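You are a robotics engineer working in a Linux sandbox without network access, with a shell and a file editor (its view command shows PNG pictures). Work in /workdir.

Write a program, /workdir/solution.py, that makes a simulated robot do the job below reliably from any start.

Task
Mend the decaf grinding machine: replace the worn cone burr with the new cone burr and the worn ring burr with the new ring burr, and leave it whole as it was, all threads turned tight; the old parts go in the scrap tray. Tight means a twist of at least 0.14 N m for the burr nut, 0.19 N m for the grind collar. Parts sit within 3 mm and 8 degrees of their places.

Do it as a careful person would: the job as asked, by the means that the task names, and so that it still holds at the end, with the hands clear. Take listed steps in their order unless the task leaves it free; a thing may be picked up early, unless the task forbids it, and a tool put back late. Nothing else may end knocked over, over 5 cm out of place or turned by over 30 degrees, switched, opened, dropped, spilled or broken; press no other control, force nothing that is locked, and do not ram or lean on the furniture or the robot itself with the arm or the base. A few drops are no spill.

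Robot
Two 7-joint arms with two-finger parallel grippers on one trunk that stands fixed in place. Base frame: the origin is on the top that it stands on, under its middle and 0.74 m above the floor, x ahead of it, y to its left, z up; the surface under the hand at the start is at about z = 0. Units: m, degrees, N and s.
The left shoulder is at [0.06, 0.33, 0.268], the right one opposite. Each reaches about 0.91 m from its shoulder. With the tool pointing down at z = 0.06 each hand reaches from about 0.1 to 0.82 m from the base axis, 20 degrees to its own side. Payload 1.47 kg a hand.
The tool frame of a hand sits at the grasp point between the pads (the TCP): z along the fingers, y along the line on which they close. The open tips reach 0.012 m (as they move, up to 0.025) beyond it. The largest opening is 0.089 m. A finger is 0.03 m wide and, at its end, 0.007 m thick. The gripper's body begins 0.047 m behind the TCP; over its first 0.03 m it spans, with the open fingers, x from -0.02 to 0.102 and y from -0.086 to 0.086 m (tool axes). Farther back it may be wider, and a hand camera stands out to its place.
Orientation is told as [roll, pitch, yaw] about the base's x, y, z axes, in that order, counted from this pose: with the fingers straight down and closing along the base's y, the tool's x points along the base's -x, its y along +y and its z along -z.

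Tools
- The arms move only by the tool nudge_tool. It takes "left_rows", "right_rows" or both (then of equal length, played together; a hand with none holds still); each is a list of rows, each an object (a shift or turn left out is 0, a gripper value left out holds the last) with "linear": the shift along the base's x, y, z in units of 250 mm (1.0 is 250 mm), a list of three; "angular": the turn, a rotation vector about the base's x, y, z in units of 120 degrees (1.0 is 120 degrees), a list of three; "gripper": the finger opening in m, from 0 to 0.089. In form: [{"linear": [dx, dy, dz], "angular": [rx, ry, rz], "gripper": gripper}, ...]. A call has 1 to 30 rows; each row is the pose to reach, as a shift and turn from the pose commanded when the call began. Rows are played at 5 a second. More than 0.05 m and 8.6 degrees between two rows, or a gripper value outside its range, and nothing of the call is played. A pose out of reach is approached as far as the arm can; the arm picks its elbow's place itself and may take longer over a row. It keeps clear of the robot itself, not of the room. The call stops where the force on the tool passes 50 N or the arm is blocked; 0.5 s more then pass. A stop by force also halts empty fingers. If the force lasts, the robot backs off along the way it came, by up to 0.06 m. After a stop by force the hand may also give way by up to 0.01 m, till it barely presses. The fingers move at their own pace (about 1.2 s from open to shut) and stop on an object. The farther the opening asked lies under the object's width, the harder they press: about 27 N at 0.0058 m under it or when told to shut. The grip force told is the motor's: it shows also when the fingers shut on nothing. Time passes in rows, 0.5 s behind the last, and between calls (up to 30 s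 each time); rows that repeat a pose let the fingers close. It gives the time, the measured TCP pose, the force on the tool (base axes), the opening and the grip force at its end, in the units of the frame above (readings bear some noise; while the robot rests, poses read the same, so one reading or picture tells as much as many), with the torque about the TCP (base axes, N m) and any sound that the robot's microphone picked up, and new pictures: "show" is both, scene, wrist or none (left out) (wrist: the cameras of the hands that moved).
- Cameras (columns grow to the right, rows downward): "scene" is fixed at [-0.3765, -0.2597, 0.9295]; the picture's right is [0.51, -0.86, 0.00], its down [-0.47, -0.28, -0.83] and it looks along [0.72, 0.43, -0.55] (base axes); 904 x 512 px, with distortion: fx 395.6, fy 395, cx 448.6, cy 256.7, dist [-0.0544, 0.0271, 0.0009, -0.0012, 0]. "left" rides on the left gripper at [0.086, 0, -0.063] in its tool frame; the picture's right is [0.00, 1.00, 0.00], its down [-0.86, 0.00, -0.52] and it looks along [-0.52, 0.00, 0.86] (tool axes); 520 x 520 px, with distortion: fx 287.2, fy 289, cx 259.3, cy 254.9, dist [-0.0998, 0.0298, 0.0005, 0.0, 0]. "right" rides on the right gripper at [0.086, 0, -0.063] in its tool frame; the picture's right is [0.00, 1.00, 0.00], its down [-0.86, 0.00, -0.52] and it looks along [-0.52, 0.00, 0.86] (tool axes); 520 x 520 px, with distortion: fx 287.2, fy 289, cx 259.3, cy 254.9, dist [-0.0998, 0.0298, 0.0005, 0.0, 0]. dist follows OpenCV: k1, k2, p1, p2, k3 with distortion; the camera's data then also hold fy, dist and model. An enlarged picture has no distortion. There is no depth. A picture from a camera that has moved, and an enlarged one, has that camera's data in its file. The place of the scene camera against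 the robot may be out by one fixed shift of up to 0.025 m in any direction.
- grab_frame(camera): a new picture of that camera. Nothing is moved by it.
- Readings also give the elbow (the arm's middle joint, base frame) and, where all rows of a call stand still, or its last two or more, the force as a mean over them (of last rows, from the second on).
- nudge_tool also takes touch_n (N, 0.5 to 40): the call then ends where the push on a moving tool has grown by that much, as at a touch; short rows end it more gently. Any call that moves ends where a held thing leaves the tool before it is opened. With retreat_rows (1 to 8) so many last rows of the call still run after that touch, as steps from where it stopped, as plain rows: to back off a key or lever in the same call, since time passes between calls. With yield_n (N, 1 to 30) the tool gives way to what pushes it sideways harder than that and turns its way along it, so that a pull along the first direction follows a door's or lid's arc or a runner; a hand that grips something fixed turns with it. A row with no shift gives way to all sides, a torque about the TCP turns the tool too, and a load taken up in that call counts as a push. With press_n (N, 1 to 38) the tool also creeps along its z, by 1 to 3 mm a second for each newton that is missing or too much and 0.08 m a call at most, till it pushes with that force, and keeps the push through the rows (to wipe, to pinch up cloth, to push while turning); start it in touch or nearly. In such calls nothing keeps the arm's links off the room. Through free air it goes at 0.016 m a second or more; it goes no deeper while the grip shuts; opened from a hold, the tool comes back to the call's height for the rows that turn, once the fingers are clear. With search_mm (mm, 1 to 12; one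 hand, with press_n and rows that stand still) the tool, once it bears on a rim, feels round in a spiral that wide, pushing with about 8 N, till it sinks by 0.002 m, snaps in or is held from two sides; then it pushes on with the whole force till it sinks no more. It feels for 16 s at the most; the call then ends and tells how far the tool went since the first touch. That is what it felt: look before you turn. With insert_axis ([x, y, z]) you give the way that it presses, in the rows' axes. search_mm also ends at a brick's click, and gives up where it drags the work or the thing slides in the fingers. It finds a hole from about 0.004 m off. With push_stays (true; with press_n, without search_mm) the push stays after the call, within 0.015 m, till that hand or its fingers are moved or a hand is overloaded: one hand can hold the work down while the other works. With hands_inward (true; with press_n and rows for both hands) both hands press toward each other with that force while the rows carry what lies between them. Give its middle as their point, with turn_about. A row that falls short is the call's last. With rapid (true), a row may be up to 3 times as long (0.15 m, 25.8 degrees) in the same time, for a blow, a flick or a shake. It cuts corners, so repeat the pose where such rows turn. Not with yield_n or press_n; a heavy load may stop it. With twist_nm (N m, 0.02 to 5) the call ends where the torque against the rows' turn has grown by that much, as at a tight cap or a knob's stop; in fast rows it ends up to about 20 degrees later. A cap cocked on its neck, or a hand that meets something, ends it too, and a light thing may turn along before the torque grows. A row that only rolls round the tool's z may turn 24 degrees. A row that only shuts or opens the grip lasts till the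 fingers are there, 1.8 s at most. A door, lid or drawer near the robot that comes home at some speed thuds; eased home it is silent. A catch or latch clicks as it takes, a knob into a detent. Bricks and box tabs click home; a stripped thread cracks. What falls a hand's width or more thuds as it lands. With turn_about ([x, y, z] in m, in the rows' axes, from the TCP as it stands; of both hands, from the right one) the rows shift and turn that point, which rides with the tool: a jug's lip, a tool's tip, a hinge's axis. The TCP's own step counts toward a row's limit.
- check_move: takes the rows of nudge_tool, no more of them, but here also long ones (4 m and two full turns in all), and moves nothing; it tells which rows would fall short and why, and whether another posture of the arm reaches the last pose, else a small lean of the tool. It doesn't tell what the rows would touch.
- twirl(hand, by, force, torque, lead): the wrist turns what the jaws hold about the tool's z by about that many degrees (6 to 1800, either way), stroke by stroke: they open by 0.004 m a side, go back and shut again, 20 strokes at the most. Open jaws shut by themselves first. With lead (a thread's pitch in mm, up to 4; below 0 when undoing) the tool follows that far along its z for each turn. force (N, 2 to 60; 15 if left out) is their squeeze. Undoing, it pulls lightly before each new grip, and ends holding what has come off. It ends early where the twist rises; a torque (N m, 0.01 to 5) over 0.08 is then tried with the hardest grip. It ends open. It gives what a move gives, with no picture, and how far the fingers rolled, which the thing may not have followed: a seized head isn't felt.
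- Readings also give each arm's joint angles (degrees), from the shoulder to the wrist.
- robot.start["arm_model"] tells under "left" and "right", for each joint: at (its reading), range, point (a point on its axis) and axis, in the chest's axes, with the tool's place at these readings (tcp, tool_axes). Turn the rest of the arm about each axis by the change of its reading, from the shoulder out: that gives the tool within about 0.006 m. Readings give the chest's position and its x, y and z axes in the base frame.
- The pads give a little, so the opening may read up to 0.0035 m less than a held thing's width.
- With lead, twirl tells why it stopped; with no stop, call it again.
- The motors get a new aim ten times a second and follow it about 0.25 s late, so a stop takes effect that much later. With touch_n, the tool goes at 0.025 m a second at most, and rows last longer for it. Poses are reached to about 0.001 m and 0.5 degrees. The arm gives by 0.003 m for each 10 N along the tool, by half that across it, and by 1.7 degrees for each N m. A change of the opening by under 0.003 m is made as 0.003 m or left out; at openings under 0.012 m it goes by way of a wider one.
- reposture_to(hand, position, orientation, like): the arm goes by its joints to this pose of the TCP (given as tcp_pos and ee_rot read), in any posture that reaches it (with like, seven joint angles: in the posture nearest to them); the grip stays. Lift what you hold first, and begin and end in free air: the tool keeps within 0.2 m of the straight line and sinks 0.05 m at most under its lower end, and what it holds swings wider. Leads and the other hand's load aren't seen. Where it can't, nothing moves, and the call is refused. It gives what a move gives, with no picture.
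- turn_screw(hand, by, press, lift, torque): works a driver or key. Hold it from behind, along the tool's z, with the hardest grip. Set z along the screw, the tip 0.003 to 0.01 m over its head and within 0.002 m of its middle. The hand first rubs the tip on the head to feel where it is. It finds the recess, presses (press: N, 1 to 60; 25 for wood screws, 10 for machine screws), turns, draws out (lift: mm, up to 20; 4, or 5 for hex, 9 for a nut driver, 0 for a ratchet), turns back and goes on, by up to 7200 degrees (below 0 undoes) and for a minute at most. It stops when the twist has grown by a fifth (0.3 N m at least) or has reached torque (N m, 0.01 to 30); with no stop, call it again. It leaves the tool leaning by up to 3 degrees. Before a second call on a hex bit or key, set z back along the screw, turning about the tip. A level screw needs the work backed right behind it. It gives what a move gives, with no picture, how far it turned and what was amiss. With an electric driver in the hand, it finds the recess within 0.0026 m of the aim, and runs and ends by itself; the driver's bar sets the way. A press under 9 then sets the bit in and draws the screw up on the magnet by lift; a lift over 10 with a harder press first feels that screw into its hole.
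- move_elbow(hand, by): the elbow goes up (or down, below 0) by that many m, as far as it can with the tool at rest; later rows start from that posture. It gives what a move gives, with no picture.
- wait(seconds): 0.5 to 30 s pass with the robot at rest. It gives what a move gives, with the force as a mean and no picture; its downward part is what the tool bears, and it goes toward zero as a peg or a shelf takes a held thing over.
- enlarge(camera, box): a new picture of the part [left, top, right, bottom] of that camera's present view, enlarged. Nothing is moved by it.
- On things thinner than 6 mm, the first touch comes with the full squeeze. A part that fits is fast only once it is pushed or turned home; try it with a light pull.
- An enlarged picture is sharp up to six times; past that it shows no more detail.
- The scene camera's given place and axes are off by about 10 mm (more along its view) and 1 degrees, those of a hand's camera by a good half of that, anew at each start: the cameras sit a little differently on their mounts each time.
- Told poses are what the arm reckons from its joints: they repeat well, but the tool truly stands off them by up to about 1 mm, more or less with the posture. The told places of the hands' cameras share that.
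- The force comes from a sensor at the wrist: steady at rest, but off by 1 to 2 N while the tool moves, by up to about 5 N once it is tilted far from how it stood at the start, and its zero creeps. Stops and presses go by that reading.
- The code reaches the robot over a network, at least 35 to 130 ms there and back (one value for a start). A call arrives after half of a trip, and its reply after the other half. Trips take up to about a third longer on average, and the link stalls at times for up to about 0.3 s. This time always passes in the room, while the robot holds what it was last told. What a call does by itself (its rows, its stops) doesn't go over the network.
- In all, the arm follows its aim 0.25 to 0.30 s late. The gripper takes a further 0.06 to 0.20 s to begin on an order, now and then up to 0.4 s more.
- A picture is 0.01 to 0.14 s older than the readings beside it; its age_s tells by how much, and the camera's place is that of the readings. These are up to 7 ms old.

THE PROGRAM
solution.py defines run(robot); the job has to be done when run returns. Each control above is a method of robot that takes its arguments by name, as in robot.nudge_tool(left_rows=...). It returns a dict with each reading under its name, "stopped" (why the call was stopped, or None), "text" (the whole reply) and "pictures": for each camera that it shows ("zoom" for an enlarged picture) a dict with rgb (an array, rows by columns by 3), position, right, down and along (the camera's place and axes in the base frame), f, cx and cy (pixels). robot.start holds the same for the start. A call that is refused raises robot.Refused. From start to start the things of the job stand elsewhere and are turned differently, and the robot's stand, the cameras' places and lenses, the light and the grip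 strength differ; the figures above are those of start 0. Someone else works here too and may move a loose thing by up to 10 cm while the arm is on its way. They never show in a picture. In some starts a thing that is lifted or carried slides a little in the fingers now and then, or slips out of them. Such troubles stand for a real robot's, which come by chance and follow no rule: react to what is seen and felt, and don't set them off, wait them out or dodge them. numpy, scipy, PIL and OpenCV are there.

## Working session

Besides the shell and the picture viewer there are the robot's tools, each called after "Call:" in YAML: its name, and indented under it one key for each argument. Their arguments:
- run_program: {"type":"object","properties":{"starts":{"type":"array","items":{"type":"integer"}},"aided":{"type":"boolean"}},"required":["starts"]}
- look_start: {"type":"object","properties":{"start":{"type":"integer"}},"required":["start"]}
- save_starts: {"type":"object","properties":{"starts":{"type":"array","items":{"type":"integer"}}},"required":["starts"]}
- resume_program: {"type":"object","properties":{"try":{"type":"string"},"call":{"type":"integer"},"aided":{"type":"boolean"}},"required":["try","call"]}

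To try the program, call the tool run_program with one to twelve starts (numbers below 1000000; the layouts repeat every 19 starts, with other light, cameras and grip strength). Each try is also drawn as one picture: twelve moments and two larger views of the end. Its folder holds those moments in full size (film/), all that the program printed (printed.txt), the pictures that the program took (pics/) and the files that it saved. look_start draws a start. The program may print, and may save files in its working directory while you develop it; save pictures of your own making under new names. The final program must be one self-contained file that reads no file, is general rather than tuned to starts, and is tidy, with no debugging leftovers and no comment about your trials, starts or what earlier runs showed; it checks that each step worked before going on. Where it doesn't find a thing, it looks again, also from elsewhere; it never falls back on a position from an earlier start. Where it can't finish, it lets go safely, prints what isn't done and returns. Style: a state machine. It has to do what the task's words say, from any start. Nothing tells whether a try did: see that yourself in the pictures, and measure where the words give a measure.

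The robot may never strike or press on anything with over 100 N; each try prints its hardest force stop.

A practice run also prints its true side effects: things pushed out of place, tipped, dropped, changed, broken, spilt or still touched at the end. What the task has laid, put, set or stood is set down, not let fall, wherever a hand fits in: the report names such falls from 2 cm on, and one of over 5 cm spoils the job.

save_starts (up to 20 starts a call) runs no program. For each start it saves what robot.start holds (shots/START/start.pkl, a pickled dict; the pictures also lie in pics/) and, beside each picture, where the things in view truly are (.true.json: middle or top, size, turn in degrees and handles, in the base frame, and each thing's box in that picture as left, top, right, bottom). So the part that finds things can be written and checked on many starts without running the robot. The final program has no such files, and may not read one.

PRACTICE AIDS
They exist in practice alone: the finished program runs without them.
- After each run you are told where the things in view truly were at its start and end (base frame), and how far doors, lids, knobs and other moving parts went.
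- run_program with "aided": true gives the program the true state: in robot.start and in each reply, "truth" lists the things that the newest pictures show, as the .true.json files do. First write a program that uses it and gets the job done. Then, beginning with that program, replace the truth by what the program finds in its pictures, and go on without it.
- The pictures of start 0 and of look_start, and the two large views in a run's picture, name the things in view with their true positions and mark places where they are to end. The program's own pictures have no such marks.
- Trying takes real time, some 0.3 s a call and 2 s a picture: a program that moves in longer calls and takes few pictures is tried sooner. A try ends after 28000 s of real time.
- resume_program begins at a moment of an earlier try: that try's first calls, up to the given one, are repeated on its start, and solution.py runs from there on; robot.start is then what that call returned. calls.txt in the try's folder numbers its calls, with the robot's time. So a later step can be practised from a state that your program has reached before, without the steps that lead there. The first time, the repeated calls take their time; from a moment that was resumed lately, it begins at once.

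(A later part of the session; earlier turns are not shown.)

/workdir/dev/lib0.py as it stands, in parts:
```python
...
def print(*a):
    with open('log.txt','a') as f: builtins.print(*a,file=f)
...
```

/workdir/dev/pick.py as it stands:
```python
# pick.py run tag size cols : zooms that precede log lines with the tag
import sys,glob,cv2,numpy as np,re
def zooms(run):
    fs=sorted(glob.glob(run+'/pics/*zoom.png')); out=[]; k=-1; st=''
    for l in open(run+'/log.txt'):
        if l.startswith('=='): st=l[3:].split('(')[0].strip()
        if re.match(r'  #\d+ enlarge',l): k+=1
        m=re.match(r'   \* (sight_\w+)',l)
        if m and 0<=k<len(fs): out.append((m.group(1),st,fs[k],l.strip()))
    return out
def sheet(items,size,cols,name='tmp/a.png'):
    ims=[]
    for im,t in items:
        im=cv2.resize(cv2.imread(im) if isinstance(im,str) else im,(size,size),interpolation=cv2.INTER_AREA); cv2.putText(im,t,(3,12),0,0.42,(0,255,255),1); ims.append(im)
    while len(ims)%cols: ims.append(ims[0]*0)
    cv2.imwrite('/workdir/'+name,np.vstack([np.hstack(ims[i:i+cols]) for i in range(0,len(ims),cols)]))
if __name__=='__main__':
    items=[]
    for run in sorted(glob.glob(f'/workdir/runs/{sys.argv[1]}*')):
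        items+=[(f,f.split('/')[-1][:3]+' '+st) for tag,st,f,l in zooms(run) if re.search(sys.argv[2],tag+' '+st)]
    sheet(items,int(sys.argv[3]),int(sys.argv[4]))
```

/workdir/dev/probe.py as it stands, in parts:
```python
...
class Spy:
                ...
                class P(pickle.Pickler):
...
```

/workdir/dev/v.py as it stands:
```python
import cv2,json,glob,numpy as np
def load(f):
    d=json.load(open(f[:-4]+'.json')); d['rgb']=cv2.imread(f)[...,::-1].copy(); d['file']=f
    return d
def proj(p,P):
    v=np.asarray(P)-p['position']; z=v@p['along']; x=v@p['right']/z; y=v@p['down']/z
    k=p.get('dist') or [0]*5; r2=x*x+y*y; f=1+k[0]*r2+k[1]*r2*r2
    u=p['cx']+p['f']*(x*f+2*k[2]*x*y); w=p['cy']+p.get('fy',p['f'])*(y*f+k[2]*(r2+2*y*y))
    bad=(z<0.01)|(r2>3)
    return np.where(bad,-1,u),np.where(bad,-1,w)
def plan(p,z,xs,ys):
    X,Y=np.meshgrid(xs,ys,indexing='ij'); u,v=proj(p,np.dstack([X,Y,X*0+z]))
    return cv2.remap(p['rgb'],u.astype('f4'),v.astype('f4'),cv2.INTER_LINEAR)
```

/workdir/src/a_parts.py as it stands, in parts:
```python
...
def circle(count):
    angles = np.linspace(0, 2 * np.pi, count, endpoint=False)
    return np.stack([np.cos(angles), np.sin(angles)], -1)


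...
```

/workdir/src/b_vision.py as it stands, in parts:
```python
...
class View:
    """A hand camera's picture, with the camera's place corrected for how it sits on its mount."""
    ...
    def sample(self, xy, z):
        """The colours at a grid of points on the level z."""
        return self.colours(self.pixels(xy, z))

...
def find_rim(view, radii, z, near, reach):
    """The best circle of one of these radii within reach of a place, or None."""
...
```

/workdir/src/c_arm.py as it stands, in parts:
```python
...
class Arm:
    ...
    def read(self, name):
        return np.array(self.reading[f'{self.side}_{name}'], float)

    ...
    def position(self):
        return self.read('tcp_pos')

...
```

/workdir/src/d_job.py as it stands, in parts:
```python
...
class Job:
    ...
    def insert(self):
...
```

```bash
cd /workdir; cat > dev/off.py <<'E'
import sys,io,zlib,pickle,glob,numpy as np,cv2
sys.path[:0]=['/workdir/dev']
from v import load
from pick import zooms,sheet
G={'__name__':'sol'}
import types; M=types.ModuleType('sol'); sys.modules['sol']=M
exec(''.join(open(f).read() for f in sorted(glob.glob('/workdir/src/*.py'))),M.__dict__)
globals().update({k:v for k,v in M.__dict__.items() if not k.startswith('__')})
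def snap(f):
    class U(pickle.Unpickler):
        def persistent_load(s,k): return M.__dict__[k]
    return U(io.BytesIO(zlib.decompress(open(f,'rb').read()))).load()
def mm(v): return ','.join('%.1f' % (1000 * x) for x in np.ravel(v))
E
python3 - <<'E'
import sys; sys.path.insert(0,'/workdir/dev')
from off import *
run='runs/022_start3'; j=snap(run+'/snap_144_grasp.z'); items=[]
for tag,st,f,l in zooms(run):
    if tag=='sight_held': continue
    arm=j.arms['left' if 'new' in st else 'right']; v=View(load(f),arm.mount,arm.white)
    if tag=='sight_machine':
        top=0.231 if st=='grasp hopper' else None
        if top: r,z=0.0302,0.231
        elif st in('grasp grind collar','insert hopper'): r,z=0.007,0.179
        else: r,z=0.027,0.150
        rim=find_rim(v,[r*k for k in (0.95,1,1.05)],z,j.axis,0.006); xy=rim.xy
    else:
        p=j.parts[st[6:]]; z=p.foot+p.rims[0][1]; rim=find_rim(v,[p.rims[0][0]],z,np.array([float(x) for x in l.split()[2].split(',')])/1000,0.004); xy=rim.xy
    rr=np.arange(0,0.036,0.0001); P=v.sample(xy+circle(180)[:,None]*rr[:,None],z)
    g=np.linalg.norm(np.gradient(cv2.GaussianBlur(P,(0,0),sigmaX=1.2,sigmaY=0.3),axis=1),axis=-1); m=np.median(g,0)
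    pk=[i for i in range(1,len(m)-1) if m[i]>m[i-1] and m[i]>=m[i+1] and m[i]>1.5]
    print(f[-12:-9],st,'z',z,'cam %.3f'%v.position[2],mm(xy),'r%.2f q%.2f'%(rim.radius*1000,rim.quality),'|',' '.join('%.1f:%d'%(rr[i]*1000,m[i]) for i in pk))
    items.append((np.clip(P[...,::-1],0,255).astype('u1'),st))
sheet(items,320,5)
E
```

```text
061 grasp hopper z 0.231 cam 0.394 234.8,156.7 r30.03 q1.00 | 9.0:4 29.1:2 30.0:36
083 grasp grind collar z 0.179 cam 0.329 234.8,156.7 r7.07 q1.00 | 6.5:1 7.1:17 10.1:7 19.1:3 20.5:4 28.2:4 28.4:8 28.9:20
110 grasp worn ring burr z 0.15 cam 0.329 234.9,155.4 r25.74 q0.94 | 11.3:1 13.7:1 19.8:3 21.8:1 25.3:4 25.7:19 27.4:3 27.7:3 28.2:3
130 grasp burr nut z 0.15 cam 0.328 235.3,155.5 r25.42 q1.00 | 10.6:3 14.2:3 22.7:1 24.3:3 25.4:31 27.2:14 27.9:9 29.1:1 29.7:1
154 grasp worn cone burr z 0.15 cam 0.329 235.8,155.5 r25.53 q1.00 | 2.7:3 3.6:7 4.5:7 5.2:4 10.8:1 11.8:1 14.2:3 22.6:1 23.0:1 23.4:1 24.4:5 25.5:30 27.3:13 28.1:10
174 grasp new cone burr z 0.03 cam 0.306 299.5,409.4 r10.26 q0.78 | 3.1:3 3.3:3 3.6:4 4.2:11 4.7:11 9.8:4 10.2:18
186 insert new cone burr z 0.15 cam 0.320 234.8,155.0 r25.73 q0.64 | 1.5:1 1.9:1 2.4:2 23.0:2 24.3:4 25.8:9 26.6:6 27.7:1 28.1:1 28.4:1 29.0:1 29.2:1
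200 grasp burr nut z 0.015 cam 0.315 287.7,-22.6 r10.18 q0.93 | 7.1:18 10.2:6
212 insert burr nut z 0.15 cam 0.329 233.8,154.7 r25.67 q0.55 | 0.2:5 3.0:4 3.3:4 13.0:2 13.3:2 22.5:1 23.1:2 24.1:3 25.8:7 26.8:4 28.4:2 28.6:2 29.2:1 29.7:1
257 grasp new ring burr z 0.027999999999999997 cam 0.194 299.7,341.4 r23.41 q0.76 | 12.5:3 12.7:2 18.5:6 20.0:1 20.4:3 23.5:12
269 insert new ring burr z 0.15 cam 0.320 231.7,155.2 r27.66 q0.46 | 7.8:1 12.7:1 13.1:3 21.4:1 22.2:3 22.4:3 24.4:2 24.7:1 25.0:1 26.1:1 26.5:1 27.4:3 28.3:2 28.7:1
290 grasp grind collar z 0.036 cam 0.314 295.6,-150.8 r20.50 q0.97 | 19.2:2 20.5:6 28.2:5 28.9:2
303 insert grind collar z 0.15 cam 0.329 235.4,156.4 r26.76 q0.59 | 6.7:1 10.6:3 12.7:1 13.8:2 14.1:2 20.9:3 21.3:3 24.9:5 25.9:9 26.8:13 28.3:3 29.4:1
323 grasp hopper z 0.064 cam 0.314 192.0,-86.7 r30.13 q1.00 | 7.2:2 7.9:1 9.9:1 29.1:7 30.1:10
335 insert hopper z 0.179 cam 0.329 234.7,157.5 r7.10 q1.00 | 6.6:2 7.1:25 10.1:5 19.2:1 20.6:4 28.3:7 29.0:23
```

View /workdir/tmp/a.png

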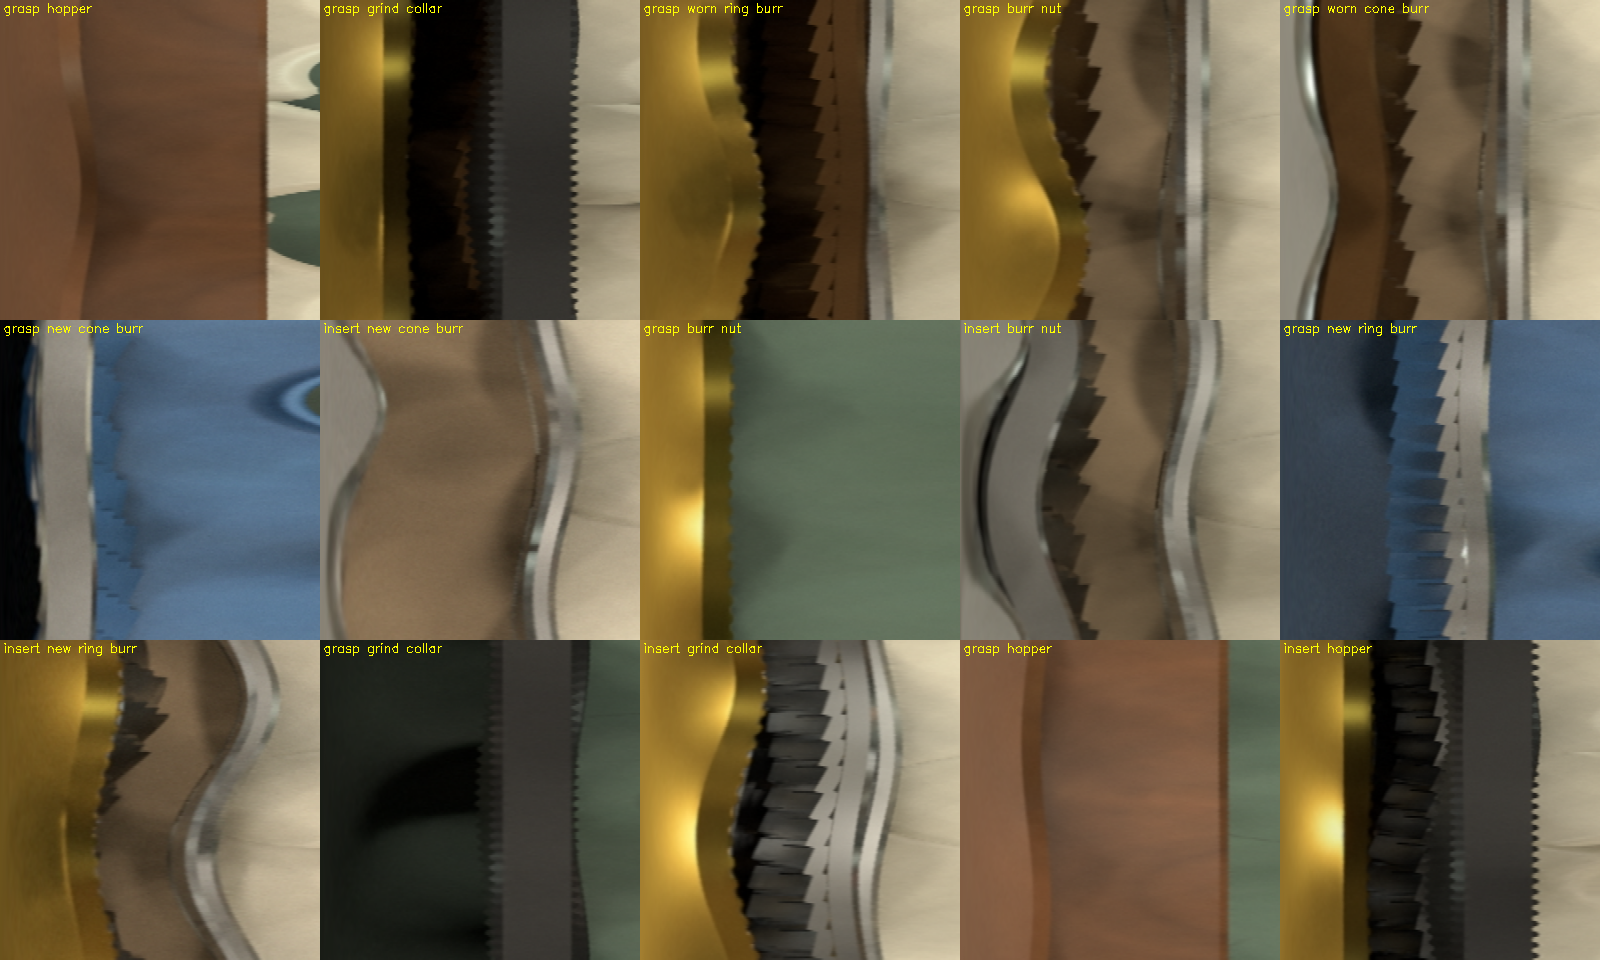

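```bash
cd /workdir; ls; wc -l src/*.py dev/*.py; cat src/a_parts.py src/b_vision.py
```

```text
dev
pics
runs
shots
solution.py
src
start0
tmp
  109 src/a_parts.py
  215 src/b_vision.py
  146 src/c_arm.py
  285 src/d_job.py
   54 dev/c1.py
   26 dev/c2.py
   47 dev/core0.py
   33 dev/e1.py
   24 dev/e2.py
   20 dev/e3.py
   22 dev/e4.py
   65 dev/lib0.py
   11 dev/mk.py
   12 dev/mont.py
   13 dev/off.py
   21 dev/pick.py
   98 dev/probe.py
   13 dev/v.py
   34 dev/x1.py
 1248 total
"""Mend the decaf grinder: put in the new cone burr and ring burr, and scrap the worn ones.

A state machine moves one part at a time, between the machine, the table and the trays. All places
are measured with the hand cameras, looking straight down, and every step is checked by sight or
by feel before the next one begins. Lengths are in m, angles in degrees.
"""
from dataclasses import dataclass

import cv2
import numpy as np
from scipy.optimize import least_squares
from scipy.spatial.transform import Rotation

# ------------------------------------------------------------------------------ robot and parts

SHOULDER = {'left': np.array([0.06, 0.33]), 'right': np.array([0.06, -0.33])}
SIDE = {'left': 1, 'right': -1}
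CAMERA_OUT, CAMERA_UP = 0.086, 0.063    # the hand camera's place, from the TCP
TRAVEL_Z = 0.25                         # TCP height at which a held part clears the open machine
TRAY_SIZE, TRAY_FLOOR = (0.11, 0.15), 0.006


class Failure(Exception):
    """The job can't go on."""


class Dropped(Exception):
    """The part is no longer in the fingers."""


@dataclass
class Part:
    name: str
    height: float           # from its foot to its top
    width: float            # between the pads
    radius: float           # of its widest place
    hold: float             # height of the TCP over its foot when it is gripped
    seat: float             # height of its foot when it is home in the machine
    entry: float            # height of its foot where it is stopped if it is off the axis
    rims: tuple             # circles seen from above, as (radius, height over its foot)
    probe: float            # finger opening at which the tips land on its top
    pitch: float = 0.0      # of its thread, mm
    start: float = 0.0      # height of its foot at the start of the thread
    tight: float = 0.0      # N m
    place: str = 'machine'  # or 'loose', 'hand', 'scrap'
    xy: np.ndarray = None   # where it was last seen or put while it is loose
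    foot: float = 0.0       # height of what it stands on there

    @property
    def opening(self):
        return min(self.width + 0.024, 0.089)


def make_parts():
    ring = dict(height=0.022, width=0.048, radius=0.024, hold=0.035, seat=0.140, entry=0.150,
                rims=((0.0232, 0.022),), probe=0.036)
    cone = dict(height=0.024, width=0.020, radius=0.0155, hold=0.0415, seat=0.140, entry=0.173,
                rims=((0.0101, 0.024),), probe=0.013)
    parts = [
        Part('hopper', height=0.079, width=0.060, radius=0.030, hold=0.039, seat=0.167, entry=0.179,
             rims=((0.0302, 0.064),), probe=0.0),
        Part('grind collar', height=0.036, width=0.063, radius=0.0315, hold=0.029, seat=0.143, entry=0.156,
             rims=((0.0205, 0.036),), probe=0.044, pitch=2.0, start=0.1495, tight=0.19),
        Part('burr nut', height=0.015, width=0.020, radius=0.0105, hold=0.027, seat=0.164, entry=0.175,
             rims=((0.0100, 0.015),), probe=0.0, pitch=1.25, start=0.1716, tight=0.14),
        Part('worn ring burr', **ring), Part('worn cone burr', **cone),
        Part('new ring burr', **ring, place='loose', foot=TRAY_FLOOR),
        Part('new cone burr', **cone, place='loose', foot=TRAY_FLOOR)]
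    return {part.name: part for part in parts}


# The steps in their order: the part, the hand that moves it, and where it goes.
STEPS = (('hopper', 'right', 'loose'), ('grind collar', 'right', 'loose'),
         ('worn ring burr', 'right', 'scrap'), ('burr nut', 'right', 'loose'),
         ('worn cone burr', 'right', 'scrap'), ('new cone burr', 'left', 'machine'),
         ('burr nut', 'right', 'machine'), ('new ring burr', 'left', 'machine'),
         ('grind collar', 'right', 'machine'), ('hopper', 'right', 'machine'))


def at(xy, z):
    return np.array([xy[0], xy[1], z], float)


def distance(a, b):
    return float(np.hypot(a[0] - b[0], a[1] - b[1]))


def hand_axes(yaw):
    """Rows: the level directions toward the camera's side of the hand, and of the closing line."""
    c, s = np.cos(np.radians(yaw)), np.sin(np.radians(yaw))
    return np.array([[-c, -s], [-s, c]])


def tip_reach(opening):
    """How far the finger tips stand beyond the TCP."""
    return np.interp(opening, [0.02, 0.035, 0.048, 0.06, 0.075, 0.089],
                     [0.025, 0.0242, 0.0232, 0.021, 0.0172, 0.0122])


def circle(count):
    angles = np.linspace(0, 2 * np.pi, count, endpoint=False)
    return np.stack([np.cos(angles), np.sin(angles)], -1)


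def grid(centre, half, cell):
    steps = np.arange(-round(half / cell), round(half / cell) + 1) * cell
    return np.stack(np.meshgrid(centre[0] + steps, centre[1] + steps, indexing='ij'), -1)


# ------------------------------------------------------------------------------ pictures

class View:
    """A hand camera's picture, with the camera's place corrected for how it sits on its mount."""

    def __init__(self, picture, mount, white=(0.0, 0.0)):
        self.picture, self.white = picture, np.asarray(white)
        axes = np.array([picture['right'], picture['down'], picture['along']], float).T
        self.position = np.array(picture['position']) + axes @ mount[:3]
        self.axes = axes @ Rotation.from_rotvec(mount[3:]).as_matrix()
        self.focal = np.array([picture['f'], picture.get('fy', picture['f'])])
        self.middle = np.array([picture['cx'], picture['cy']])
        self.lens = picture.get('dist', (0.0, 0.0))

    def project(self, points):
        local = (np.asarray(points) - self.position) @ self.axes
        ray = local[..., :2] / np.maximum(local[..., 2:], 1e-3)
        r2 = np.minimum((ray ** 2).sum(-1, keepdims=True), 3.0)
        return self.middle + self.focal * ray * (1 + self.lens[0] * r2 + self.lens[1] * r2 ** 2)

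    def pixels(self, xy, z):
        return self.project(np.concatenate([xy, np.full(xy.shape[:-1] + (1,), z)], -1))

    def ground(self, pixels, z):
        """Where the rays through these pixels of an enlarged picture meet the level z."""
        rays = np.c_[(pixels - self.middle) / self.focal, np.ones(len(pixels))] @ self.axes.T
        return self.position[:2] + rays[:, :2] * (z - self.position[2]) / rays[:, 2:]

    def covers(self, xy, z):
        size = self.picture['rgb'].shape[1::-1]
        pixels = self.pixels(xy, z)
        return ((pixels > 1) & (pixels < np.array(size) - 2)).all(-1)

    def colours(self, pixels):
        pixels = pixels.astype('f4')
        return cv2.remap(self.picture['rgb'].astype('f4'), pixels[..., 0], pixels[..., 1],
                         cv2.INTER_LINEAR, borderMode=cv2.BORDER_REPLICATE)

    def sample(self, xy, z):
        """The colours at a grid of points on the level z."""
        return self.colours(self.pixels(xy, z))

    def tint(self, xy, z):
        """Redness and blueness at a grid of points, counted from the table's green."""
        level = np.log(cv2.GaussianBlur(self.sample(xy, z), (0, 0), 0.8) + 4)
        return level[..., 0] - level[..., 1] - self.white[0], level[..., 2] - level[..., 1] - self.white[1]


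def is_table(red, blue):
    return np.hypot(red, blue) < 0.08


def is_red(red, blue):
    return (red > 0.75) & (blue > -0.25)


def is_blue(red, blue):
    return (red < 0.06) & (blue - red > 0.3)


def is_brown(red, blue):
    return (red > 0.3) & (red < 0.8) & (blue < 0.08) & (blue > -0.45)


def rim_scores(view, radius, z, points):
    """For each point of a grid, the share of the circle round it that runs along an edge."""
    cell = points[1, 0, 0] - points[0, 0, 0]
    image = cv2.GaussianBlur(view.sample(points, z), (0, 0), 1.0)
    gx, gy = cv2.Sobel(image, -1, 0, 1) / 8, cv2.Sobel(image, -1, 1, 0) / 8
    energy = (gx ** 2 + gy ** 2).sum(-1) + 9
    reach = int(radius / cell) + 3
    i, j = np.mgrid[-reach:reach + 1, -reach:reach + 1]
    weight = np.exp(-0.5 * ((np.hypot(i, j) - radius / cell) / 0.8) ** 2)
    kernel = weight / weight.sum() * np.exp(2j * np.arctan2(j, i))
    return sum(cv2.filter2D(field.sum(-1) / energy, -1, part.astype('f4'), borderType=cv2.BORDER_CONSTANT)
               for field, part in ((gx ** 2 - gy ** 2, kernel.real), (2 * gx * gy, kernel.imag)))


@dataclass
class Rim:
    xy: np.ndarray
    radius: float
    quality: float          # share of the circle on which an edge was found
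    pixels: np.ndarray


def fit_rim(view, radius, z, xy):
    """Fits a level circle to the edges near a first guess."""
    spokes = circle(120)
    for band in (0.0015, 0.0008, 0.0005):
        offsets = np.arange(-band - 0.0005, band + 0.0005, 0.00005)
        profiles = view.sample(xy + spokes[:, None] * (radius + offsets)[:, None], z)
        profiles = cv2.GaussianBlur(profiles, (0, 0), sigmaX=2.5, sigmaY=0.3)
        slope = np.linalg.norm(np.gradient(profiles, axis=1), axis=-1) * (np.abs(offsets) <= band)
        edges = xy + spokes * (radius + offsets[slope.argmax(1)])[:, None]
        fit = least_squares(lambda p: (np.linalg.norm(edges - p[:2], axis=1) - p[2]) * 1000, [*xy, radius],
                            loss='cauchy', f_scale=0.1, x_scale=1e-3)
        xy, radius = fit.x[:2], fit.x[2]
    good = np.abs(fit.fun) < 0.25
    return Rim(xy, radius, good.mean(), view.pixels(edges[good], z))


def find_rim(view, radii, z, near, reach):
    """The best circle of one of these radii within reach of a place, or None."""
    points = grid(near, reach + max(radii) + 0.003, 0.0005)
    inside = np.linalg.norm(points - near, axis=-1) <= reach
    scores = np.array([rim_scores(view, radius, z, points) * inside for radius in radii])
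    k, i, j = np.unravel_index(scores.argmax(), scores.shape)
    return fit_rim(view, radii[k], z, points[i, j]) if scores.max() > 0.5 else None


def blobs(mask, points):
    """The points of each connected patch of a mask over a grid."""
    count, labels = cv2.connectedComponents(mask.astype('u1'))
    return [points[labels == k] for k in range(1, count)]


def find_lid(view, z):
    """The middle of the round brown lid in a wide picture, or None."""
    cell = 0.002
    points = grid(view.position, 0.36, cell)
    found = []
    for blob in blobs(is_brown(*view.tint(points, z)) & view.covers(points, z), points):
        xy, radius = blob.mean(0), cell * np.sqrt(len(blob) / np.pi)
        roundness = (np.linalg.norm(blob - xy, axis=1) < radius).mean()
        if 0.025 < radius < 0.037 and roundness > 0.88:
            found.append((roundness, xy))
    return max(found, key=lambda item: item[0])[1] if found else None


@dataclass
class Tray:
    xy: np.ndarray
    along: np.ndarray       # direction of its long side

    def contains(self, xy, margin=0.0):
        offset = np.asarray(xy) - self.xy
        across = np.array([-self.along[1], self.along[0]])
        return ((np.abs(offset @ across) < TRAY_SIZE[0] / 2 + margin)
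                & (np.abs(offset @ self.along) < TRAY_SIZE[1] / 2 + margin))


def find_tray(view, is_colour, z):
    """The tray of that colour, with its rim at the level z, or None."""
    cell = 0.002
    points = grid(view.position, 0.4, cell)
    for blob in blobs(is_colour(*view.tint(points, z)) & view.covers(points, z), points):
        if len(blob) * cell ** 2 < 0.55 * np.prod(TRAY_SIZE):
            continue
        corners = cv2.boxPoints(cv2.minAreaRect((blob * 1000).astype('f4'))) / 1000
        sides = sorted((corners[1] - corners[0], corners[2] - corners[1]), key=np.linalg.norm)
        if np.allclose(np.linalg.norm(sides, axis=1), TRAY_SIZE, rtol=0.1, atol=0):
            return Tray(corners.mean(0), sides[1] / np.linalg.norm(sides[1]))
    return None


def solve_mount(sightings, z, radius):
    """The camera's shift and turn on its mount that brings all sightings of one level circle together.

    Gives them with the circle's middle, and by how much each sighting misses it.
    """
    def misses(p):
        return [np.linalg.norm(View(picture, p[:6]).ground(rim.pixels, z) - p[6:8], axis=1) - p[8]
                for picture, rim in sightings]

    def residuals(p):
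        return np.r_[np.concatenate(misses(p)) * 1000, p[:3] / 0.01, p[3:6] / 0.015, (p[8] - radius) / 0.0001]

    guess = np.r_[np.zeros(6), np.mean([rim.xy for _, rim in sightings], axis=0), radius]
    p = least_squares(residuals, guess, x_scale=1e-3).x
    return p[:6], p[6:8], [float(np.sqrt(np.mean(miss ** 2))) for miss in misses(p)]


class TableMap:
    """Where the table has been seen bare, and how much room that leaves to a hand."""

    CELL = 0.004
    POINTS = np.stack(np.meshgrid(np.arange(-0.12, 0.64, CELL), np.arange(-0.8, 0.8, CELL), indexing='ij'), -1)
    BODY = np.array([(x, y) for x in np.linspace(-0.03, 0.105, 7) for y in np.linspace(-0.086, 0.086, 7)])
    FINGERS = np.array([(x, y) for x in (-0.015, 0.015) for y in np.linspace(-0.06, 0.06, 7)])

    def __init__(self):
        self.bare = np.zeros(self.POINTS.shape[:2], bool)
        self.trays = {}

    def add(self, view):
        seen = is_table(*view.tint(self.POINTS, 0.0)) & view.covers(self.POINTS, 0.0)
        self.bare |= cv2.morphologyEx(seen.astype('u1'), cv2.MORPH_OPEN, np.ones((3, 3))) > 0

    def signed_distance(self, free):
        free = cv2.morphologyEx(free.astype('u1'), cv2.MORPH_CLOSE, np.ones((3, 3)))
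        inside, outside = (cv2.distanceTransform(mask, cv2.DIST_L2, 5) for mask in (free, 1 - free))
        return (inside - outside) * self.CELL

    def fields(self, others):
        """Distances to whatever stands on the table, and to what may stand higher than a tray."""
        floor, low = self.bare.copy(), self.bare.copy()
        for tray in self.trays.values():
            floor &= ~tray.contains(self.POINTS)
            low |= tray.contains(self.POINTS, 0.02)
        for part in others:
            taken = np.linalg.norm(self.POINTS - part.xy, axis=-1) < part.radius
            floor &= ~taken
            low = low | taken if part.height < 0.05 else low & ~taken
        return self.signed_distance(floor), self.signed_distance(low)

    def lookup(self, field, xy):
        index = np.rint((xy - self.POINTS[0, 0]) / self.CELL).astype(int)
        return field[np.clip(index[..., 0], 0, field.shape[0] - 1), np.clip(index[..., 1], 0, field.shape[1] - 1)]

    def room(self, field, outline, xy, yaw):
        """The least distance in a field under an outline of the hand, for one place or many."""
        return self.lookup(field, np.asarray(xy)[..., None, :] + outline @ hand_axes(yaw)).min(-1)
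```

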